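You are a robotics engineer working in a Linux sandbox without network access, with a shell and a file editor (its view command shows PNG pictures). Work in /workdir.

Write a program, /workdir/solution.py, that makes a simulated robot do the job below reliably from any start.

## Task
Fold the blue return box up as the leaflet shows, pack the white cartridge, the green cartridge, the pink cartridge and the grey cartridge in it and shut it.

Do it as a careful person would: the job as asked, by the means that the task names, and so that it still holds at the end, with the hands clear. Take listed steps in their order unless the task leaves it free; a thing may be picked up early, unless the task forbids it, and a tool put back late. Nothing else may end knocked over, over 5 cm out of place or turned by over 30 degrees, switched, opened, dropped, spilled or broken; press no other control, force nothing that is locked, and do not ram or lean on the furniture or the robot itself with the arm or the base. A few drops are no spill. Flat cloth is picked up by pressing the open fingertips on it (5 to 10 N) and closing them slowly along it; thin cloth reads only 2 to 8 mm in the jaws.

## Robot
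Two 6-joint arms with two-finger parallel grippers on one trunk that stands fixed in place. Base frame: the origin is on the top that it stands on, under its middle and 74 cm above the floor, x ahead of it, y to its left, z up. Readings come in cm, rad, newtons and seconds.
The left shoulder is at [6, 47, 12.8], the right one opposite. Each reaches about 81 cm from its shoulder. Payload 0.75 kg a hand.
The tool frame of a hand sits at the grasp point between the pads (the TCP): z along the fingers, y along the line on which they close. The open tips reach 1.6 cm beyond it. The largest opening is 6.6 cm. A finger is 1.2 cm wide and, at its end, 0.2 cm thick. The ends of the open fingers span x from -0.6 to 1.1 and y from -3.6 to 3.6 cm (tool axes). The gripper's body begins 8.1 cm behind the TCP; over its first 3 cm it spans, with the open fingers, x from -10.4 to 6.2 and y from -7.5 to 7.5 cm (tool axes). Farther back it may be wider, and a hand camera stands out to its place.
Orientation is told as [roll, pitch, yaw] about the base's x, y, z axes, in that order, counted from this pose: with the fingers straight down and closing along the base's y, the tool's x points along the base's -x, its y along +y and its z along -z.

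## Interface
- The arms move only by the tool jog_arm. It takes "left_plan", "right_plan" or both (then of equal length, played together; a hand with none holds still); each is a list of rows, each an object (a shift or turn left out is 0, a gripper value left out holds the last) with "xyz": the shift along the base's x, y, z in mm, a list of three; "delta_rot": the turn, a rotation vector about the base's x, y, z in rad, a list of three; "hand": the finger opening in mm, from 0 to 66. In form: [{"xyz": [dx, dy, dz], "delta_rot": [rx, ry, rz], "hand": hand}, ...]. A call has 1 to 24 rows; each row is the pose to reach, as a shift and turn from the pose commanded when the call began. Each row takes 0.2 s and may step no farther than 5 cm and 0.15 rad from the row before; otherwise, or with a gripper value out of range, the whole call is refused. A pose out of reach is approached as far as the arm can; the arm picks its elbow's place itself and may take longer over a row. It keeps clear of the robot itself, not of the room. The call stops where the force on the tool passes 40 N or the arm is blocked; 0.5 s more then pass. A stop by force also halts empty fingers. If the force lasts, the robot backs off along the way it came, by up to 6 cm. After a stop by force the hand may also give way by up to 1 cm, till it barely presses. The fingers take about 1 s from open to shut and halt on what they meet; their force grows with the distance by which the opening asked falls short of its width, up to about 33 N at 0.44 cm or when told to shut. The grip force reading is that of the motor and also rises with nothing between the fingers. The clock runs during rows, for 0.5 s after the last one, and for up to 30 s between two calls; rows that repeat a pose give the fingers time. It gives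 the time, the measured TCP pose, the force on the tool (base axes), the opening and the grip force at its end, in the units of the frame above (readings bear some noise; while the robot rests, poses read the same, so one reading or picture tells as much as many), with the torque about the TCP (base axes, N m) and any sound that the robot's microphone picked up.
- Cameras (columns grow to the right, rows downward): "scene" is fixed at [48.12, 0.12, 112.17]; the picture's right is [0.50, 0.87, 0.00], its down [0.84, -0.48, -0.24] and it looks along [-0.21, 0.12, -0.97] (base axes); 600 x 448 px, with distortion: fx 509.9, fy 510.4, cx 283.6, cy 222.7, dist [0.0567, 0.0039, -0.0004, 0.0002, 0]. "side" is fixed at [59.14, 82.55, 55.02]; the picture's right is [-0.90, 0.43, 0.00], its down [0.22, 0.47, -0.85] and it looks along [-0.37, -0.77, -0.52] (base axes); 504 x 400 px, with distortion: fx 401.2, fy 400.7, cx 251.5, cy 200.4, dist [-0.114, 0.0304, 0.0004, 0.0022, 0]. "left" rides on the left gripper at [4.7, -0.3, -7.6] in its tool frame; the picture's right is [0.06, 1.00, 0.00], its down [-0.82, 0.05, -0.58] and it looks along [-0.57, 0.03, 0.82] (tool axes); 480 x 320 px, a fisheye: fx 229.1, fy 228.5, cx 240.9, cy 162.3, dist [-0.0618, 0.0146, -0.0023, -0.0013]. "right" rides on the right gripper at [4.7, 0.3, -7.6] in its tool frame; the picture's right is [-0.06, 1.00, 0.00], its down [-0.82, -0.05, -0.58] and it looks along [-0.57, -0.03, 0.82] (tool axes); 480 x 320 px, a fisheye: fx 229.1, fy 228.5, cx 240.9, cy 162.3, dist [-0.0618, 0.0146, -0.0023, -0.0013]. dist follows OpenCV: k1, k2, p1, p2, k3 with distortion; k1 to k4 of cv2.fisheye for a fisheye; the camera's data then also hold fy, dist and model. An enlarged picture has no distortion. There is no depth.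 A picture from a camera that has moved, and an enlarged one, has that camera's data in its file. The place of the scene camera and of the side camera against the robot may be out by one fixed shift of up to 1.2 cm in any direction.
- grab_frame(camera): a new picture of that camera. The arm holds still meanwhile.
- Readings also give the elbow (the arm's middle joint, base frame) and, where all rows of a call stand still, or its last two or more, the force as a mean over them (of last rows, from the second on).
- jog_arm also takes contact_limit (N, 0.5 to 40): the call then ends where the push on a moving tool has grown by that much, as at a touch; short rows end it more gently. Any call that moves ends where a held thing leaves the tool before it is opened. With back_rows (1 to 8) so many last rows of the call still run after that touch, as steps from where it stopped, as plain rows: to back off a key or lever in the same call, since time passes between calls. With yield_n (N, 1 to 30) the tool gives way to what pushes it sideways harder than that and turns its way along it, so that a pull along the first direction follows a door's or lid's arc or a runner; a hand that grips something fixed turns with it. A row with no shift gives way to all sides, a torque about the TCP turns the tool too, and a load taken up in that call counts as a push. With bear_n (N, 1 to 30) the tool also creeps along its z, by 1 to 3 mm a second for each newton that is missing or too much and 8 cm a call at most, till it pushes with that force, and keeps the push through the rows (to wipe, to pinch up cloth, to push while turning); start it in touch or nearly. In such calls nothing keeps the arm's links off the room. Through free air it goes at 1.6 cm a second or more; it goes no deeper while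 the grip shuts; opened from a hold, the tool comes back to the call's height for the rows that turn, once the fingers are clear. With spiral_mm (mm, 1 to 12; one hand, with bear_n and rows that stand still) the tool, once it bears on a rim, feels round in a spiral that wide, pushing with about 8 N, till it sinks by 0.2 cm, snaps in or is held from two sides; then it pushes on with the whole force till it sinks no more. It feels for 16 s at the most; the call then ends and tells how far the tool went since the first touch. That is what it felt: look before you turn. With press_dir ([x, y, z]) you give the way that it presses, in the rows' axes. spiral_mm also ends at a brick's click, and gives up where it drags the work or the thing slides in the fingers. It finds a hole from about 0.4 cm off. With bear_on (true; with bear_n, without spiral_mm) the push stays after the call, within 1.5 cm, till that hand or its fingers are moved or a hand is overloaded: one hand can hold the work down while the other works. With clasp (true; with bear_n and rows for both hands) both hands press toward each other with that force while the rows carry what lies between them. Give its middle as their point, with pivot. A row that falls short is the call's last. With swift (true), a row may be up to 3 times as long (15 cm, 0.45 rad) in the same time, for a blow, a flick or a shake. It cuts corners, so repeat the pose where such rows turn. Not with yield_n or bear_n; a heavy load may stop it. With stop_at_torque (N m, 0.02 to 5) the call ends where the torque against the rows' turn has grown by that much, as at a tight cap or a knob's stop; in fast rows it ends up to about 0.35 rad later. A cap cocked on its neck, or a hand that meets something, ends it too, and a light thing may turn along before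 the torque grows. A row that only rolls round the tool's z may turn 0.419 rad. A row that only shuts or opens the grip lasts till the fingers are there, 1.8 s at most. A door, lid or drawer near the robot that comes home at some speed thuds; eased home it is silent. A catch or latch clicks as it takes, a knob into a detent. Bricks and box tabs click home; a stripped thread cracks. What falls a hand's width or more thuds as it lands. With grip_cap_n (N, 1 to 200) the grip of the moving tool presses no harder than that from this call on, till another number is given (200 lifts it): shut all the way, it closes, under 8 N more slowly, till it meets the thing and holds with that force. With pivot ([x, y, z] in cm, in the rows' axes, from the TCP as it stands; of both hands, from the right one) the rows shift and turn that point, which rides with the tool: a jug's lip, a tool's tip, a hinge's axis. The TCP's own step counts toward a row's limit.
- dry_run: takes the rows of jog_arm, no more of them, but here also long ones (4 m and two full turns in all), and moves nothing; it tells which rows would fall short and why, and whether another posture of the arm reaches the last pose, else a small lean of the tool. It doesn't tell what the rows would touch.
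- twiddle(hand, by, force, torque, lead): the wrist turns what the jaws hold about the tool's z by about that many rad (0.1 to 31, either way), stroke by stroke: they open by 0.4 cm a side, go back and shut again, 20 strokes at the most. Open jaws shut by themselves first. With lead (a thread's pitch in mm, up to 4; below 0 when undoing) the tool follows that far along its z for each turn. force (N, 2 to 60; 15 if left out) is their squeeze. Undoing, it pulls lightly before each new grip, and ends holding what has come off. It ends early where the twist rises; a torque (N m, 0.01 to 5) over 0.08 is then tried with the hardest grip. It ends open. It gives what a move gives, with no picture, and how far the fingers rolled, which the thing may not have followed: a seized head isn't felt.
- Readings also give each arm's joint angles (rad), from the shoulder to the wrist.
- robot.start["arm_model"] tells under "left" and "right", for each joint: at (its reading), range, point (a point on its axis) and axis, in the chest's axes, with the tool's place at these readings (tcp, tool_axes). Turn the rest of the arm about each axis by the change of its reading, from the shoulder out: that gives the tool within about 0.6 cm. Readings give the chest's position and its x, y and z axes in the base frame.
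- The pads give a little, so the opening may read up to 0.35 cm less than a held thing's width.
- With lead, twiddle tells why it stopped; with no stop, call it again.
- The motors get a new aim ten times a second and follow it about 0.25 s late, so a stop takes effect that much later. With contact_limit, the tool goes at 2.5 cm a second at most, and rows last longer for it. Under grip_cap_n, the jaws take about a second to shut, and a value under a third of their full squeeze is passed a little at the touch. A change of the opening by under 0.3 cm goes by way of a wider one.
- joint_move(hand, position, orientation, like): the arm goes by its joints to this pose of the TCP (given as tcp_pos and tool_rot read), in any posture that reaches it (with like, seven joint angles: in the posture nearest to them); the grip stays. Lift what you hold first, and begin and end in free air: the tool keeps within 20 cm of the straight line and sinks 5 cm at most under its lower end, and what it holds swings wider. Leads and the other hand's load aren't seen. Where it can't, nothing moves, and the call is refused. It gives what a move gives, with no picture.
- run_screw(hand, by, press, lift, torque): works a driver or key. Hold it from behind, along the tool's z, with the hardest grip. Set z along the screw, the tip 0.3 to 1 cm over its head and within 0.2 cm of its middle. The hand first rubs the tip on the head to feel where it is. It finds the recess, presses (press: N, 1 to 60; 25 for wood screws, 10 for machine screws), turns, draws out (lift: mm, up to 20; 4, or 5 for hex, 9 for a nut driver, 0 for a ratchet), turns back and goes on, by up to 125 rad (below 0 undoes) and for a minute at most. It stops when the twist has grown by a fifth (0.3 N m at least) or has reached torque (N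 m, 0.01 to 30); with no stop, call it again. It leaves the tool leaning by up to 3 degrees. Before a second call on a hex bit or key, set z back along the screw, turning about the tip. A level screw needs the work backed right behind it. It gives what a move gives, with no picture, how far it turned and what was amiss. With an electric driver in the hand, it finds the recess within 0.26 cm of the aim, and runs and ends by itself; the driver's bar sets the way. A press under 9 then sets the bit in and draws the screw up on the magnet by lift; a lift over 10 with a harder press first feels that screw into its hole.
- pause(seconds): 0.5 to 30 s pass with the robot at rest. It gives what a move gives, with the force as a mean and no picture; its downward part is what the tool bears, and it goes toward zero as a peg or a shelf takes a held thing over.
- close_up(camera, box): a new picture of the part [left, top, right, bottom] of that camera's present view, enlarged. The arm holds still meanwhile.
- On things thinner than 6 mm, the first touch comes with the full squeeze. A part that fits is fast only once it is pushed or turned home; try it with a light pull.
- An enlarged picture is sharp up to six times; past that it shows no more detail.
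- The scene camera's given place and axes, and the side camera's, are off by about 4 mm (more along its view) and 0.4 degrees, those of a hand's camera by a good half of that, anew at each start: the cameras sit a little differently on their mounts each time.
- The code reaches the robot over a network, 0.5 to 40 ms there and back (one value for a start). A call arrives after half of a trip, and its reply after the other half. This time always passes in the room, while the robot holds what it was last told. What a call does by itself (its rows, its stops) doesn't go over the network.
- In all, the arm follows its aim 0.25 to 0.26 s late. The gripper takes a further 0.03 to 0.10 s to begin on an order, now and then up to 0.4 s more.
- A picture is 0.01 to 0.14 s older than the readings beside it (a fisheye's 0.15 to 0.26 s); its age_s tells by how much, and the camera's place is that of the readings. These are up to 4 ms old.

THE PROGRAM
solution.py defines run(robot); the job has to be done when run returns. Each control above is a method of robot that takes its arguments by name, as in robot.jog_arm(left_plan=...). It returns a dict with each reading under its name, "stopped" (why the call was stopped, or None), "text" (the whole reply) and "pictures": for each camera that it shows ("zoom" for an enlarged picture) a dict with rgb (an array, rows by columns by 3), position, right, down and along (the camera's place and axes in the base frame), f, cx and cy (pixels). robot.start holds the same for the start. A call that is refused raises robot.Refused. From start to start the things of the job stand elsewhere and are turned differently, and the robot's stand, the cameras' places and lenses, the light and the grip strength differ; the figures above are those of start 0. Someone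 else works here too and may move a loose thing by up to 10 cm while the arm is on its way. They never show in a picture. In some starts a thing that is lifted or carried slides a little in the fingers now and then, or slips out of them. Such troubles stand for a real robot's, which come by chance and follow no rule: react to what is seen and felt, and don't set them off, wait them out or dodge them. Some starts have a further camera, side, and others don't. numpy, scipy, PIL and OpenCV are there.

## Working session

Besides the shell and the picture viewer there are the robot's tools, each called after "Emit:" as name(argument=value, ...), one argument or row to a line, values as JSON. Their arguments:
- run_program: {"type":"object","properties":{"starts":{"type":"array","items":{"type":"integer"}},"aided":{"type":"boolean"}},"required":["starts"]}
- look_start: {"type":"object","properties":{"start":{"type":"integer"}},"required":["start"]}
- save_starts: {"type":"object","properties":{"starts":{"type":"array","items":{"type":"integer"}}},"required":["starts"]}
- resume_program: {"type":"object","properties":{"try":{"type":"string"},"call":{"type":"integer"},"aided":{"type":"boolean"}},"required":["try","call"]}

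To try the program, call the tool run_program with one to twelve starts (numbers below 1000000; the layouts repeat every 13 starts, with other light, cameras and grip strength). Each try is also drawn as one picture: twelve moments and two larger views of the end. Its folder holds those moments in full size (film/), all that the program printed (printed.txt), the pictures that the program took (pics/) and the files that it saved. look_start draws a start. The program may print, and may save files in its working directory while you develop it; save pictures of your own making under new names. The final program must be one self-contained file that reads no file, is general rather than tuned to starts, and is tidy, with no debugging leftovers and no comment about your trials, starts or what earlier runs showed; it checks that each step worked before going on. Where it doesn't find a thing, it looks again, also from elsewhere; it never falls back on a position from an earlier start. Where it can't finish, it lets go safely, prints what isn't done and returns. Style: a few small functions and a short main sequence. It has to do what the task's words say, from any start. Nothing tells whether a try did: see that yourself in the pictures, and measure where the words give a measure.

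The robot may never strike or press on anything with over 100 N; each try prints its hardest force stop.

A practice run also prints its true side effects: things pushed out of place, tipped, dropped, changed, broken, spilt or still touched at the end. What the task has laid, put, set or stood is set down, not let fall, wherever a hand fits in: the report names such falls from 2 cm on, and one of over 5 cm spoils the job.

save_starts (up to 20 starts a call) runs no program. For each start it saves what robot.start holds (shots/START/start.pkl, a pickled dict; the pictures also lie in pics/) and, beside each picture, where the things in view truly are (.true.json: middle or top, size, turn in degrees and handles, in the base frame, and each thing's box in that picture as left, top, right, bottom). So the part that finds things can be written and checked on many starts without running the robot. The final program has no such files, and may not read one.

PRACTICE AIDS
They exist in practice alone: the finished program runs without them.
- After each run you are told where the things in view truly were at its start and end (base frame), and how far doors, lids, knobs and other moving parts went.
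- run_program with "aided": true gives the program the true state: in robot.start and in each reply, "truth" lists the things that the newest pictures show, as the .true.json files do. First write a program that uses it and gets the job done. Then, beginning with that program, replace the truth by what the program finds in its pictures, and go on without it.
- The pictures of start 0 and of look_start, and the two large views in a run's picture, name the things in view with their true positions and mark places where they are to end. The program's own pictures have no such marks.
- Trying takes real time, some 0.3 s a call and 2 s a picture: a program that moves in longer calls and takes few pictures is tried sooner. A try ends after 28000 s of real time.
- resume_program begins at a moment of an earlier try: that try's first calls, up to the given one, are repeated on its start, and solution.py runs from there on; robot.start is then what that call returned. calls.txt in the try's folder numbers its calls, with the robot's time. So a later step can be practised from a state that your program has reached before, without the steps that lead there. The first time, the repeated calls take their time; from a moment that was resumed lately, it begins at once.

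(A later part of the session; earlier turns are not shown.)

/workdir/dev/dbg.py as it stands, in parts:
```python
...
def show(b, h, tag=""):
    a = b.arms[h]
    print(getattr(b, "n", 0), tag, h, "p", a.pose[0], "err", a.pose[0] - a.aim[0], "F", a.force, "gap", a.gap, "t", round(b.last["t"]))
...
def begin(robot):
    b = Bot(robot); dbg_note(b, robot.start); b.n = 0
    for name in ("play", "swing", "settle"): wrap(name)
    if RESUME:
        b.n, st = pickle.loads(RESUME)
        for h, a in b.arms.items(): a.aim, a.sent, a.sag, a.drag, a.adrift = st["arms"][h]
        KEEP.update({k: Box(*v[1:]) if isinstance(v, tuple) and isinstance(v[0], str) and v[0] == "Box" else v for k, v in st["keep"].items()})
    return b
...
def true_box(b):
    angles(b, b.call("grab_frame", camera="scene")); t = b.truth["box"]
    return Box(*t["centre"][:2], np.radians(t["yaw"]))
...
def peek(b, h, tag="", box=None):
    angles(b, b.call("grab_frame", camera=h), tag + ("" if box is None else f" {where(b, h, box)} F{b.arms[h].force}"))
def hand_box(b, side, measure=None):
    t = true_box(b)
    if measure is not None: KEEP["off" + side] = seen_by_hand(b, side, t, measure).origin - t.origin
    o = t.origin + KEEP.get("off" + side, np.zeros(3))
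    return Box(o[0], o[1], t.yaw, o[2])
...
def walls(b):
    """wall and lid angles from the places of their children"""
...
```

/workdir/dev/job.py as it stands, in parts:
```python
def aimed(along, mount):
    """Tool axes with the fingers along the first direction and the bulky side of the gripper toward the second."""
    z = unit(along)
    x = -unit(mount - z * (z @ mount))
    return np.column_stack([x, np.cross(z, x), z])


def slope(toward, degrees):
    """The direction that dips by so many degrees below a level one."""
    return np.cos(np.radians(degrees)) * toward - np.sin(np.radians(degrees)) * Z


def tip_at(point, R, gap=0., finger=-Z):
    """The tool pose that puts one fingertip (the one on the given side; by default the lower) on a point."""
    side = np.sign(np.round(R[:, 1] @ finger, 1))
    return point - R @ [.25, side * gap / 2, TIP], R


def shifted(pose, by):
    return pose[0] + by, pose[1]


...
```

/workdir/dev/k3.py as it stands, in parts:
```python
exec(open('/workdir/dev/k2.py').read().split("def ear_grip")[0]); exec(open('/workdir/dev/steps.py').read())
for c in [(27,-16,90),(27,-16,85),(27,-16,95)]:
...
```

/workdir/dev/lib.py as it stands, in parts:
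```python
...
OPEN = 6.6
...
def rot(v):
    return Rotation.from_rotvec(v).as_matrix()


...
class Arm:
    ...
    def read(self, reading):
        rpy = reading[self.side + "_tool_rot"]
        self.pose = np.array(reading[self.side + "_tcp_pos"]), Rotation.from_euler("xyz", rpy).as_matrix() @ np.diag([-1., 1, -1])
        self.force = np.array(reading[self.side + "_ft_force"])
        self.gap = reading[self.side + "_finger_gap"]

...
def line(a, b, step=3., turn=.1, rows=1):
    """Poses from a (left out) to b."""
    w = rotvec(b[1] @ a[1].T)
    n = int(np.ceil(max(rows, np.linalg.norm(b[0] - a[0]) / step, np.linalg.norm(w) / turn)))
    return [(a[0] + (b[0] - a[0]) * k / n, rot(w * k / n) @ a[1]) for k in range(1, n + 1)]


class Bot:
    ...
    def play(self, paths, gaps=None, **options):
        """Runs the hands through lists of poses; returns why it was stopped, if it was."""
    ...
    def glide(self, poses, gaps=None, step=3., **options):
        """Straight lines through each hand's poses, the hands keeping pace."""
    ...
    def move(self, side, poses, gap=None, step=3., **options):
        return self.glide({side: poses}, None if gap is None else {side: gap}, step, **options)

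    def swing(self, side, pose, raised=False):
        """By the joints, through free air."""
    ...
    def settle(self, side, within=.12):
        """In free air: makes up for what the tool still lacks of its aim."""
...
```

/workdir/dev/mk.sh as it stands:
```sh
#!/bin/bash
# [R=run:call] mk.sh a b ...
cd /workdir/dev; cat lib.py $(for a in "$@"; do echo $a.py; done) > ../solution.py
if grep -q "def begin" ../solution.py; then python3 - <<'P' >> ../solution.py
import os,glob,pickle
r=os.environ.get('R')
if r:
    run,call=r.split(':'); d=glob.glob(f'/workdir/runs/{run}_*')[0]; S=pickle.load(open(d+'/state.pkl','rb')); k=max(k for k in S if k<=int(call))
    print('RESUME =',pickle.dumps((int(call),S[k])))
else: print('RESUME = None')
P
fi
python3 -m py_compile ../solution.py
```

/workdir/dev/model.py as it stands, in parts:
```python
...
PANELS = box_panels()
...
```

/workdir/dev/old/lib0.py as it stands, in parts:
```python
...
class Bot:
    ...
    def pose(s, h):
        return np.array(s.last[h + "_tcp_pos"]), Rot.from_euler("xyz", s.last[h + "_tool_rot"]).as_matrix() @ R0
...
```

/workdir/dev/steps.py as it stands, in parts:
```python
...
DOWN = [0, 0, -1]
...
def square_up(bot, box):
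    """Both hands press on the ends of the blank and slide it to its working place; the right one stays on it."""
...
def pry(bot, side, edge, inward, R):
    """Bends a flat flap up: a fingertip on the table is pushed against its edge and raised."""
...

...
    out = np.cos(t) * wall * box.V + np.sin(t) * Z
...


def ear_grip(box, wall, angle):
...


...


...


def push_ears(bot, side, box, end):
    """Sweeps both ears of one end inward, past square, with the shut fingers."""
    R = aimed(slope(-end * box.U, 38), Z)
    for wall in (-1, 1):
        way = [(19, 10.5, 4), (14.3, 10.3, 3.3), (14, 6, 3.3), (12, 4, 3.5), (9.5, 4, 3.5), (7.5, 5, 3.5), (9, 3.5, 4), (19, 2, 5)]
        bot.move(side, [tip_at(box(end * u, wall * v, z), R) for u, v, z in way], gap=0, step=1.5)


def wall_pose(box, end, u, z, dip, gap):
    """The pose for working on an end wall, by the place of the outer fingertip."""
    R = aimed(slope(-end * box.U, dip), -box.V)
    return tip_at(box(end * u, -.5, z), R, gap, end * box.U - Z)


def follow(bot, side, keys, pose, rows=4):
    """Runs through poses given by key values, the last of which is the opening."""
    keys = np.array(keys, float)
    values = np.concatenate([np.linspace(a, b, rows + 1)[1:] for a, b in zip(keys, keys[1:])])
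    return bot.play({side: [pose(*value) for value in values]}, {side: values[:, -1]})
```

```bash
cd /workdir/dev
python3 - <<'P'
s=open('steps.py').read()
a=s.index('def ear_grip('); b=s.index('def push_ears(')
s=s[:a]+'''def on_ear(box, end, wall, angle, bend, skew):
    """The tool pose that holds an ear: its wall folded by angle, the ear by bend, the fingers askew on it."""
    t, bend, skew = np.radians([angle, bend, skew])
    out = np.cos(t) * wall * box.V + np.sin(t) * Z
    ear = np.cos(bend) * end * box.U + np.sin(bend) * (np.cos(t) * Z - np.sin(t) * wall * box.V)
    return box(end * 10.47, wall * 6.65, .15) + 4.1 * out + 2.8 * ear, aimed(-np.cos(skew) * ear - np.sin(skew) * out, out)


def ear_grip(box, wall, angle):
    """The left hand's pose on the way of a wall; the ear's bend keeps the gripper off the table."""
    return on_ear(box, 1, wall, angle, np.interp(angle, [0, 45, 90, 175], [42, 42, 5, -36]), np.interp(angle, [30, 80], [-14 if wall < 0 else -3, 21]))


def backed(pose, by):
    return shifted(pose, -by * pose[1][:, 2])


def grip(bot, side, gap=0):
    bot.play({side: [bot.arms[side].aim] * 6}, {side: gap})
    return bot.arms[side].gap


'''+s[b:]
open('steps.py','w').write(s)
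P
cat > e25.py <<'E'
def wall_up(b, wall):
    arm = b.arms[L]; box = hand_box(b, L); U, V = box.U, box.V
    R = aimed(slope(-U, 33) + (wall < 0) * .15 * wall * V, wall * V); v = wall * 9.4
    b.swing(L, tip_at(box(19, v, 12), R, OPEN), True)
    b.move(L, [tip_at(box(18, v, 3), R, OPEN)], gap=OPEN); b.settle(L)
    box = hand_box(b, L, PANELS if wall > 0 else None)
    pry(b, L, box(16.83, v, 0), -U, R); peek(b, L, "pried", box)
    b.move(L, [shifted(arm.aim, 5 * U + .5 * Z)], step=1)
    box = hand_box(b, L); U, V = box.U, box.V
    G = ear_grip(box, wall, 0); R = G[1]; tip = G[0] + 1.6 * R[:, 2]
    T = lambda du, z, g: tip_at(tip * [1, 1, 0] + du * U + (z + box.origin[2]) * Z, R, g)
    b.move(L, [T(8, 2, 4)], gap=4); b.move(L, [T(7, .9, 4)]); b.settle(L)
    b.move(L, [T(.6, .8, 4)], step=.8)
    b.play({L: line(arm.aim, G, rows=6) + [G] * 2}, {L: np.r_[np.linspace(3.4, 0, 6), 0, 0]}); peek(b, L, "grip", box); print(arm.gap)
    b.play({L: [ear_grip(box, wall, t) for t in range(5, 156, 5)]}); show(b, L)
    if wall < 0:
        b.play({L: [arm.aim] * 8}, bear_n=18, press_dir=DOWN); show(b, L)
    walls(b)
    b.play({L: [ear_grip(box, wall, t) for t in range(150, 89, -5)]})
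    b.play({L: [arm.aim] * 3}, {L: 3})
    b.move(L, [shifted(arm.aim, 7 * U + 3 * Z), shifted(arm.aim, 10 * U + 8 * Z)]); walls(b)
def hold_front(b):
    box = hand_box(b, Rt); arm = b.arms[Rt]
    G = box(-4, -6.65, 4), aimed(-Z, -box.U)
    b.move(Rt, [shifted(arm.aim, 12 * Z), backed(G, 9), backed(G, 5)], gap=5); b.settle(Rt)
    b.move(Rt, [G], step=1); print(grip(b, Rt)); walls(b)
def raise_end(b, side, end):
    box = hand_box(b, side); U, V = end * box.U, box.V; arm = b.arms[side]
    R = aimed(slope(-U, 33), -V); W = lambda *a: wall_pose(box, end, *a)
    b.swing(side, tip_at(box(end * 25, 0, 12), R, OPEN))
    b.move(side, [tip_at(box(end * 25, 0, 3), R, OPEN)], gap=OPEN); b.settle(side)
    pry(b, side, box(end * 24.05, 0, 0), -U, R); peek(b, side, "pried", box)
    b.move(side, [shifted(arm.aim, 6 * U + .5 * Z)], step=1)
    box = hand_box(b, side)
    b.move(side, [W(26, 3, 36, 6.6)], gap=6.6); b.move(side, [W(25.5, 1.1, 36, 6.6)]); b.settle(side)
    arc = lambda a: (10.8 + 8.2 * np.cos(np.radians(a)), .15 + 8.2 * np.sin(np.radians(a)), 36, 6.6)
    follow(b, side, [(25.5, 1.1, 36, 6.6), (22, .9, 36, 6.6), arc(5), arc(30), arc(55), arc(75), arc(92)], W); walls(b)
    follow(b, side, [arc(92), arc(65), (20, 4, 36, 6.6), (24, 5, 36, 6.6)], W); walls(b)
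def run(robot):
    b = begin(robot)
    square_up(b, true_box(b))
    wall_up(b, 1)
    wall_up(b, -1)
    hold_front(b)
    box = hand_box(b, L)
    b.move(L, [tip_at(box(20, -10, 7), aimed(slope(-box.U, 38), Z))], gap=0); b.settle(L)
    push_ears(b, L, box, 1); b.move(L, [shifted(b.arms[L].aim, 9 * Z + 4 * box.U)]); walls(b)
    raise_end(b, L, 1)
    box = true_box(b); p, R = b.arms[Rt].aim; Q = rot(Z * (np.pi / 2 - box.yaw))
    b.glide({Rt: [(np.array([27, 0, .3]) + Q @ (p - box.origin), Q @ R)], L: [shifted(b.arms[L].aim, 17 * Y + 4 * Z)]}, step=1); walls(b)
    grip(b, Rt, 4); b.move(Rt, [shifted(b.arms[Rt].aim, 8 * Z), shifted(b.arms[Rt].aim, 10 * Z - 20 * Y)]); walls(b)
E
./mk.sh model job steps dbg e25
```

```text
(no output)
```

Emit:
run_program(
  starts=[0],
  aided=true,
)

```text
start 0: the program ran to its end; ended at 172 s after 132 calls; force stops 0; side effects: none; picture: runs/034_start0/film.png
truly, at the start (base frame, cm): blue return box middle [26.3, -10.1, 0.2], turned 69.0 degrees; white cartridge middle [33.4, 44.7, 1.5], turned 168.0 degrees; blue return box inside top [26.0, -9.9, 0.3], turned 69.0 degrees; green cartridge middle [31.7, 38.2, 1.5], turned 162.0 degrees; pink cartridge middle [30.0, 31.8, 1.5], turned 168.0 degrees; grey cartridge middle [28.3, 25.3, 1.5], turned 162.0 degrees; blue return box left front ear middle [30.5, -26.1, 0.2], turned to -0.0 degrees (shut 90.0, open 0.0); small filter tray middle [30.8, 35.0, 0.6], turned 165.0 degrees; blue return box left inner wall middle [18.9, -29.6, 0.2], turned to 0.0 degrees (shut 90.0, open 0.0); blue return box left wall top middle [20.1, -26.4, 0.2], turned to 0.0 degrees (shut 90.0, open 0.0); blue return box left outer wall middle [21.3, -23.2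, 0.2], turned to 0.0 degrees (shut 90.0, open 0.0); blue return box front wall middle [35.5, -13.6, 0.2], turned to 0.0 degrees (shut 90.0, open 0.0); blue return box left back ear middle [12.5, -19.2, 0.2], turned to 0.0 degrees (shut 90.0, open 0.0); blue return box right inner wall middle [33.8, 9.5, 0.2], turned to 0.0 degrees (shut 90.0, open 0.0)
truly, at the end (base frame, cm): blue return box middle [27.0, 0.6, 0.2], turned 89.0 degrees; white cartridge middle [33.4, 44.7, 1.5], turned 168.0 degrees; blue return box inside top [26.6, 0.6, 0.3], turned 89.0 degrees; green cartridge middle [31.7, 38.2, 1.5], turned 162.0 degrees; pink cartridge middle [30.0, 31.8, 1.5], turned 168.0 degrees; grey cartridge middle [28.3, 25.3, 1.5], turned 162.0 degrees; blue return box right inner wall middle [27.2, 18.5, 7.0], turned to 13.9 degrees (shut 90.0, open 0.0); blue return box right wall top middle [27.2, 16.9, 4.0], turned to 14.8 degrees (shut 90.0, open 0.0); blue return box right front ear middle [31.5, 11.9, 3.6], turned to 72.5 degrees (shut 90.0, open 0.0); blue return box right outer wall middle [27.1, 14.1, 1.9], turned to 34.2 degrees (shut 90.0, open 0.0); blue return box left front ear middle [34.3, -12.9, 3.1], turned to -5.4 degrees (shut 90.0, open 0.0); blue return box left inner wall middle [26.8, -20.3, 0.3], turned to 0.1 degrees (shut 90.0, open 0.0); blue return box right back ear middle [21.4, 12.4, 4.1], turned to 64.6 degrees (shut 90.0, open 0.0); blue return box left wall top middle [26.8, -16.9, 0.2], turned to -0.1 degrees (shut 90.0, open 0.0); small filter tray middle [30.8, 35.0, 0.6], turned 165.0 degrees; blue return box left outer wall middle [26.9, -13.4, 0.2], turned to 0.7 degrees (shut 90.0, open 0.0)
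truly, parts that move: blue return box left front ear turns from 90 (shut) to 0 (open) degrees: -0 at the start, -18.5 to 1.3 on the way, -5.4 at the end; blue return box left inner wall turns from 90 (shut) to 0 (open) degrees: 0 at the start, 0 to 3.3 on the way, 0.1 at the end; blue return box left wall top turns from 90 (shut) to 0 (open) degrees: 0 at the start, -0.4 to 2 on the way, -0.1 at the end; blue return box left outer wall turns from 90 (shut) to 0 (open) degrees: 0 at the start, -7.1 to 0.8 on the way, 0.7 at the end; blue return box front wall turns from 90 (shut) to 0 (open) degrees: 0 at the start, 0 to 93.4 on the way, 80.7 at the end; blue return box left back ear turns from 90 (shut) to 0 (open) degrees: 0 at the start, -9.4 to 0.5 on the way, -1 at the end; blue return box right inner wall turns from 90 (shut) to 0 (open) degrees: 0 at the start, -0.2 to 38.2 on the way, 13.9 at the end; blue return box right wall top turns from 90 (shut) to 0 (open) degrees: 0 at the start, -0.5 to 24.6 on the way, 14.8 at the end
1   [([26.3, -10.1, 0.2], 69.0, 0)]
13   [([27.1, -15.4, 0.2], 86.0, 0)]
19   [([27.1, -15.4, 0.2], 87.0, 0)]
  look left [-0.2   0.08  0.3 ] [-0.18  1.55  1.05] 309
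26 pried [13.26  9.61  5.09] F[-1.   8.3 -4.3] be+=47 [([27.1, -16.8, 0.2], 88.0, 0)]
28  be+=19 [([27.1, -16.6, 0.2], 88.0, 0)]
36 grip [11.35 10.5   0.98] F[ 0.2 -6.3  2.9] be+=40 [([27.1, -16.4, 0.2], 88.0, 0)]
0.19
38  left p [24.32 -3.66  3.24] err [ 0.02 -0.07  0.53] F [-8.2 14.2  9.5] gap 0.44 t 53
40 WALLS be+=-21@123 right lid wing=0@143 be-=-9@135 left lid wing=0@143 [27.3, -16.3, 0.2] 87.0 0
45 WALLS fe-=1@1 be-=-1@67 right lid wing=0@69 be+=3@72 [27.2, -16.2, 0.2] 88.0 0
46  fe-=1 be-=-1 be+=3 [([27.2, -16.2, 0.2], 88.0, 0)]
51  fe+=1 fe-=1 be-=-1 be+=3 [([27.2, -16.2, 0.2], 88.0, 0)]
57 pried [ 13.68 -10.27   5.51] F[ 2.3  7.2 -1.2] fe+=53 fe-=1 be-=-1 F=2 [([27.7, -16.7, 0.2], 86.0, 0)]
59  fe+=24 fe-=1 be-=-1 be+=3 [([27.5, -16.6, 0.2], 87.0, 0)]
67 grip [ 11.41 -10.99   0.99] F[ 2.7 -4.7  4. ] fe+=41 fe-=1 be-=-1 [([27.5, -16.6, 0.2], 87.0, 0)]
0.2
69  left p [32.09 -3.96  3.69] err [ 0.25 -0.06  0.98] F [ 8.  -8.5 -2. ] gap 0.34 t 93
70  left p [32.59 -4.16  3.45] err [0. 0. 0.] F [-5.7 13.3 21. ] gap 0.34 t 95
72 WALLS fe+=-19@125 fe-=-18@128 be+=3@71 be-=-1@65 [28.2, -16.6, 0.2] 85.0 0
77 WALLS fe-=-6@74 fe+=3@84 be-=-1@66 be+=3@68 [28.0, -16.5, 0.2] 85.0 0
78  fe-=-6 fe+=3 be-=-1 be+=3 [([28.0, -16.5, 0.2], 85.0, 0)]
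0.18
85 WALLS F=92@92 fe-=-6@88 fe+=3@95 B=65@64 be+=3@68 [28.1, -16.8, 0.2] 86.0 0
86  F=92 fe-=-6 fe+=3 B=65 be+=3 [([28.1, -16.8, 0.2], 86.0, 0)]
98 WALLS F=92@91 fe-=-6@87 B=69@70 fe+=70@134 right lid wing=1@70 be+=65@112 [28.1, -17.1, 0.2] 87.0 0
99  F=92 fe-=-6 B=69 fe+=70 right lid wing=1 be-=-1 [([28.1, -17.1, 0.2], 87.0, 0)]
110 pried [20.71 -0.17  5.41] F[-2.5 10.5 -1.5] F=92 i+=38 t+=13 fe-=-6 fe+=70 be+=65 B=67 [([28.7, -18.1, 0.2], 88.0, 0)]
112  F=92 i+=14 fe-=-6 B=67 fe+=70 be-=-1 [([28.2, -17.5, 0.2], 87.0, 0)]
121 WALLS i+=20 F=92@93 t+=25 o+=87 fe+=90@136 be+=90@106 fe-=-5@90 right lid wing=1@61 B=61@60 [28.3, -17.6, 0.2] 88.0 0
124 WALLS F=92@93 i+=14 t+=15 fe-=-5@85 o+=34 fe+=89@137 be+=65@102 B=61@61 [28.2, -17.4, 0.2] 87.0 0
125  F=92 i+=14 t+=15 fe-=-5 o+=34 fe+=89 be+=65 B=61 [([28.2, -17.4, 0.2], 87.0, 0)]
128 WALLS F=92@91 i+=14 fe-=-5@85 t+=15 o+=34 fe+=88@136 B=61@61 be+=65@102 [27.0, 0.6, 0.2] 89.0 0
132 WALLS i+=14 t+=15 fe+=72@124 o+=34 fe-=-5@73 be+=65@102 [27.0, 0.6, 0.2] 89.0 0
```

```bash
cd /workdir; ls dev; cat dev/mk.sh
```

```text
dbg.py
e1.py
e10.py
e11.py
e12.py
e13.py
e14.py
e15.py
e16.py
e17.py
e18.py
e19.py
e2.py
e20.py
e21.py
e22.py
e23.py
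e24.py
e25.py
e3.py
e4.py
e5.py
e6.py
e7.py
e8.py
e9.py
id1.py
id2.py
id3.py
ik.py
job.py
k1.py
k2.py
k3.py
kin.py
lib.py
m.py
mk.sh
model.py
old
rect.py
steps.py
t1.py
t2.py
top.py
util.py
z.sh
#!/bin/bash
# [R=run:call] mk.sh a b ...
cd /workdir/dev; cat lib.py $(for a in "$@"; do echo $a.py; done) > ../solution.py
if grep -q "def begin" ../solution.py; then python3 - <<'P' >> ../solution.py
import os,glob,pickle
r=os.environ.get('R')
if r:
    run,call=r.split(':'); d=glob.glob(f'/workdir/runs/{run}_*')[0]; S=pickle.load(open(d+'/state.pkl','rb')); k=max(k for k in S if k<=int(call))
    print('RESUME =',pickle.dumps((int(call),S[k])))
else: print('RESUME = None')
P
fi
python3 -m py_compile ../solution.py
```

```bash
cd /workdir/dev; cat lib.py; cat job.py
```

```text
import re

import cv2
import numpy as np
from scipy.optimize import least_squares
from scipy.spatial.transform import Rotation

X, Y, Z = np.eye(3)
SIDES = ("left", "right")
SHOULDER = {"left": np.array([6, 47, 12.8]), "right": np.array([6, -47, 12.8])}
UPPER_ARM, FOREARM, WRIST = 30.6, 30.0, 20.0
TIP = 1.6
OPEN = 6.6


def unit(v):
    return np.asarray(v, float) / np.linalg.norm(v)


def rot(v):
    return Rotation.from_rotvec(v).as_matrix()


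def rotvec(R):
    return Rotation.from_matrix(R).as_rotvec()


def frame(z, y):
    """Tool axes with the fingers along z, closing as nearly along y as they can."""
    z = unit(z)
    y = unit(y - z * (z @ y))
    return np.column_stack([np.cross(y, z), y, z])


def heavy_joints(side, p, R):
    """Angles of waist, shoulder and elbow at a tool pose, and the tool's twist for a turn of each."""
    d = p - WRIST * R[:, 2] - SHOULDER[side]
    out = unit([d[0], d[1], 0])
    far = min(np.linalg.norm(d), UPPER_ARM + FOREARM - .01)
    lift = np.arctan2(d[2], d @ out) + np.arccos((UPPER_ARM**2 + far**2 - FOREARM**2) / (2 * UPPER_ARM * far))
    bend = np.arccos((UPPER_ARM**2 + FOREARM**2 - far**2) / (2 * UPPER_ARM * FOREARM))
    elbow = SHOULDER[side] + UPPER_ARM * (np.cos(lift) * out + np.sin(lift) * Z)
    axis = np.cross(out, Z)
    twists = [np.r_[np.cross(a, p - c), a] for a, c in ((Z, SHOULDER[side]), (axis, SHOULDER[side]), (axis, elbow))]
    return np.array([np.arctan2(d[1], d[0]), lift, bend]), np.array(twists).T


def posture(side, p, R, raised):
    """Joint angles at a tool pose, with the wrist bent up (raised) or down."""
    (waist, lift, bend), _ = heavy_joints(side, p, R)
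    out = np.array([np.cos(waist), np.sin(waist), 0])
    along = -np.cos(lift + bend) * out - np.sin(lift + bend) * Z
    across = np.cross(Z, out)
    below = np.cross(across, along)
    way = -1 if raised else 1
    pitch = way * np.arccos(R[:, 2] @ along)
    swivel = np.arctan2(way * R[:, 2] @ across, way * R[:, 2] @ below)
    x = rot(along * swivel) @ rot(across * pitch) @ below
    roll = np.arctan2(np.cross(x, R[:, 0]) @ R[:, 2], x @ R[:, 0])
    s = 1 if side == "right" else -1
    return [s * waist, np.pi / 2 - lift - .1974, 0, np.pi - bend + .1974, s * swivel, pitch, s * roll]


class Arm:
    """One arm's aim, with an allowance for the sag and the friction of its soft joints."""

    def __init__(self, side, reading):
        self.side = side
        self.read(reading)
        self.aim = self.sent = self.pose
        self.sag, self.drag, self.adrift = np.zeros(6), np.zeros(3), False

    def read(self, reading):
        rpy = reading[self.side + "_tool_rot"]
        self.pose = np.array(reading[self.side + "_tcp_pos"]), Rotation.from_euler("xyz", rpy).as_matrix() @ np.diag([-1., 1, -1])
        self.force = np.array(reading[self.side + "_ft_force"])
        self.gap = reading[self.side + "_finger_gap"]

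    def friction(self, pose):
        reach = np.linalg.norm((pose[0] - 10 * pose[1][:, 2] - SHOULDER[self.side])[:2])
        return heavy_joints(self.side, *pose)[1] @ (self.drag * [.0035, .00033 * reach, .007])

    def command(self, p, R):
        """The pose to ask for so that the tool gets from its last aim to this one."""
        turn = heavy_joints(self.side, p, R)[0] - heavy_joints(self.side, *self.aim)[0]
        self.drag = np.clip(self.drag + turn / .002, -1, 1)
        self.aim = p, R
        extra = self.sag + self.friction(self.aim)
        return p + extra[:3], rot(extra[3:]) @ R

    def guess(self):
        """After the robot has changed its command by itself: takes the present pose as the aim."""
        self.aim = self.pose
        self.sent, self.adrift = self.command(*self.pose), True

    def learn(self):
        """In free air: takes the present pose as the aim and keeps what it lags behind the command."""
        if self.adrift:
            self.guess()
        self.aim, self.adrift = self.pose, False
        p, R = self.pose
        self.sag = np.r_[self.sent[0] - p, rotvec(self.sent[1] @ R.T)] - self.friction(self.pose)

    def rows(self, path):
        """Rows for jog_arm that lead through the poses."""
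        rows, (p0, R0) = [], self.sent
        for pose in path:
            p, R = self.command(*pose)
            d, w = p - self.sent[0], rotvec(R @ self.sent[1].T)
            share = min(1, 4.9 / (np.linalg.norm(d) + 1e-9), .148 / (np.linalg.norm(w) + 1e-9))
            self.sent = p, R = self.sent[0] + share * d, rot(share * w) @ self.sent[1]
            rows.append({"xyz": (10 * (p - p0)).tolist(), "delta_rot": rotvec(R @ R0.T).tolist()})
        return rows


def line(a, b, step=3., turn=.1, rows=1):
    """Poses from a (left out) to b."""
    w = rotvec(b[1] @ a[1].T)
    n = int(np.ceil(max(rows, np.linalg.norm(b[0] - a[0]) / step, np.linalg.norm(w) / turn)))
    return [(a[0] + (b[0] - a[0]) * k / n, rot(w * k / n) @ a[1]) for k in range(1, n + 1)]


class Bot:
    def __init__(self, robot):
        self.robot = robot
        self.arms = {side: Arm(side, robot.start) for side in SIDES}
        self.last = robot.start

    def call(self, name, **args):
        reply = getattr(self.robot, name)(**args)
        if "left_tcp_pos" in reply:
            self.last = reply
            for arm in self.arms.values():
                arm.read(reply)
        return reply

    def play(self, paths, gaps=None, **options):
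        """Runs the hands through lists of poses; returns why it was stopped, if it was."""
        done, count = 0, max(map(len, paths.values()))
        while done < count:
            part = range(done, min(done + 24, count))
            plans = {side + "_plan": self.arms[side].rows([path[min(k, len(path) - 1)] for k in part]) for side, path in paths.items()}
            for side, gap in (gaps or {}).items():
                for row, k in zip(plans[side + "_plan"], part):
                    row["hand"] = 10. * np.broadcast_to(gap, count)[k]
            reply = self.call("jog_arm", **plans, **options)
            stopped, short = reply["stopped"], "out of reach" in reply["text"]
            for arm in map(self.arms.get, paths):
                if stopped:
                    arm.sent, arm.aim, arm.adrift = arm.pose, arm.pose, False
                elif short or "bear_n" in options:
                    arm.guess()
            if stopped and "held thing left" in stopped:
                done += int(re.search(r"row (\d+)", stopped)[1])
            elif stopped or short:
                return stopped or "out of reach"
            else:
                done = part.stop

    def glide(self, poses, gaps=None, step=3., **options):
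        """Straight lines through each hand's poses, the hands keeping pace."""
        paths = {side: [self.arms[side].aim] for side in poses}
        for goals in zip(*poses.values()):
            rows = max(len(line(path[-1], goal, step)) for path, goal in zip(paths.values(), goals))
            for path, goal in zip(paths.values(), goals):
                path += line(path[-1], goal, step, rows=rows)
        return self.play({side: path[1:] for side, path in paths.items()}, gaps, **options)

    def move(self, side, poses, gap=None, step=3., **options):
        return self.glide({side: poses}, None if gap is None else {side: gap}, step, **options)

    def swing(self, side, pose, raised=False):
        """By the joints, through free air."""
        arm, (p, R) = self.arms[side], pose
        rpy = Rotation.from_matrix(R @ np.diag([-1., 1, -1])).as_euler("xyz")
        before = heavy_joints(side, *arm.aim)[0]
        self.call("joint_move", hand=side, position=p.tolist(), orientation=rpy.tolist(), like=posture(side, p, R, raised))
        arm.sent, arm.drag, arm.adrift = pose, np.sign(heavy_joints(side, p, R)[0] - before), False
        arm.learn()

    def settle(self, side, within=.12):
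        """In free air: makes up for what the tool still lacks of its aim."""
        arm = self.arms[side]
        goal = arm.aim
        for _ in range(4):
            arm.learn()
            if np.linalg.norm(goal[0] - arm.pose[0]) < within or "out of reach" in self.last["text"]:
                break
            self.play({side: [goal] * 2})
        else:
            arm.learn()


def aimed(along, mount):
    """Tool axes with the fingers along the first direction and the bulky side of the gripper toward the second."""
    z = unit(along)
    x = -unit(mount - z * (z @ mount))
    return np.column_stack([x, np.cross(z, x), z])


def slope(toward, degrees):
    """The direction that dips by so many degrees below a level one."""
    return np.cos(np.radians(degrees)) * toward - np.sin(np.radians(degrees)) * Z


def tip_at(point, R, gap=0., finger=-Z):
    """The tool pose that puts one fingertip (the one on the given side; by default the lower) on a point."""
    side = np.sign(np.round(R[:, 1] @ finger, 1))
    return point - R @ [.25, side * gap / 2, TIP], R


def shifted(pose, by):
    return pose[0] + by, pose[1]


def touch(bot, poses, depth):
    """Lowers the hands to about their poses until each rests on something, and presses on by depth."""
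    bot.glide({side: [shifted(pose, 1. * Z)] for side, pose in poses.items()}, step=.8)
    arms = {side: bot.arms[side] for side in poses}
    lag = {side: arm.pose[0][2] - arm.aim[0][2] for side, arm in arms.items()}
    held = dict.fromkeys(poses, 0.)
    for _ in range(9):
        free = [side for side in poses if held[side] < .22]
        if not free:
            break
        bot.glide({side: [shifted(arms[side].aim, -.3 * Z)] for side in free})
        held.update({side: arms[side].pose[0][2] - arms[side].aim[0][2] - lag[side] for side in free})
    light = [side for side in poses if held[side] < depth - .05]
    if light:
        bot.glide({side: [shifted(arms[side].aim, (held[side] - depth) * Z)] for side in light})


class Box:
    """Where the box lies: u runs along its length, v toward its lid."""

    def __init__(self, x, y, yaw, z=0.):
        self.R, self.origin, self.yaw = rot(Z * yaw), np.array([x, y, z], float), yaw
        self.U, self.V = self.R[:, 0], self.R[:, 1]

    def __call__(self, u, v, z):
        return self.origin + self.R @ [u, v, z]


def seen_by_hand(bot, side, box, flat):
    """The box in the readings of one arm, from its camera's picture of the panels that lie flat."""
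    pic, tcp = bot.call("grab_frame", camera=side)["pictures"][side], bot.arms[side].pose[0]

    def world(x):
        Q = rot(x[3:]).T
        return Q @ box.R, Q @ (box.origin - tcp - x[:3]) + tcp
    x, count = fit_outline([pic], world, np.zeros(6), *outline_points(flat, .3), (30, 20, 10, 5, 3), np.array([.5, .5, .3, .1, .1, .1]))
    print("  look", side, x[:3], np.degrees(x[3:]), count)
    return Box(*(box.origin - x[:3])[:2], box.yaw, box.origin[2] - x[2])
```

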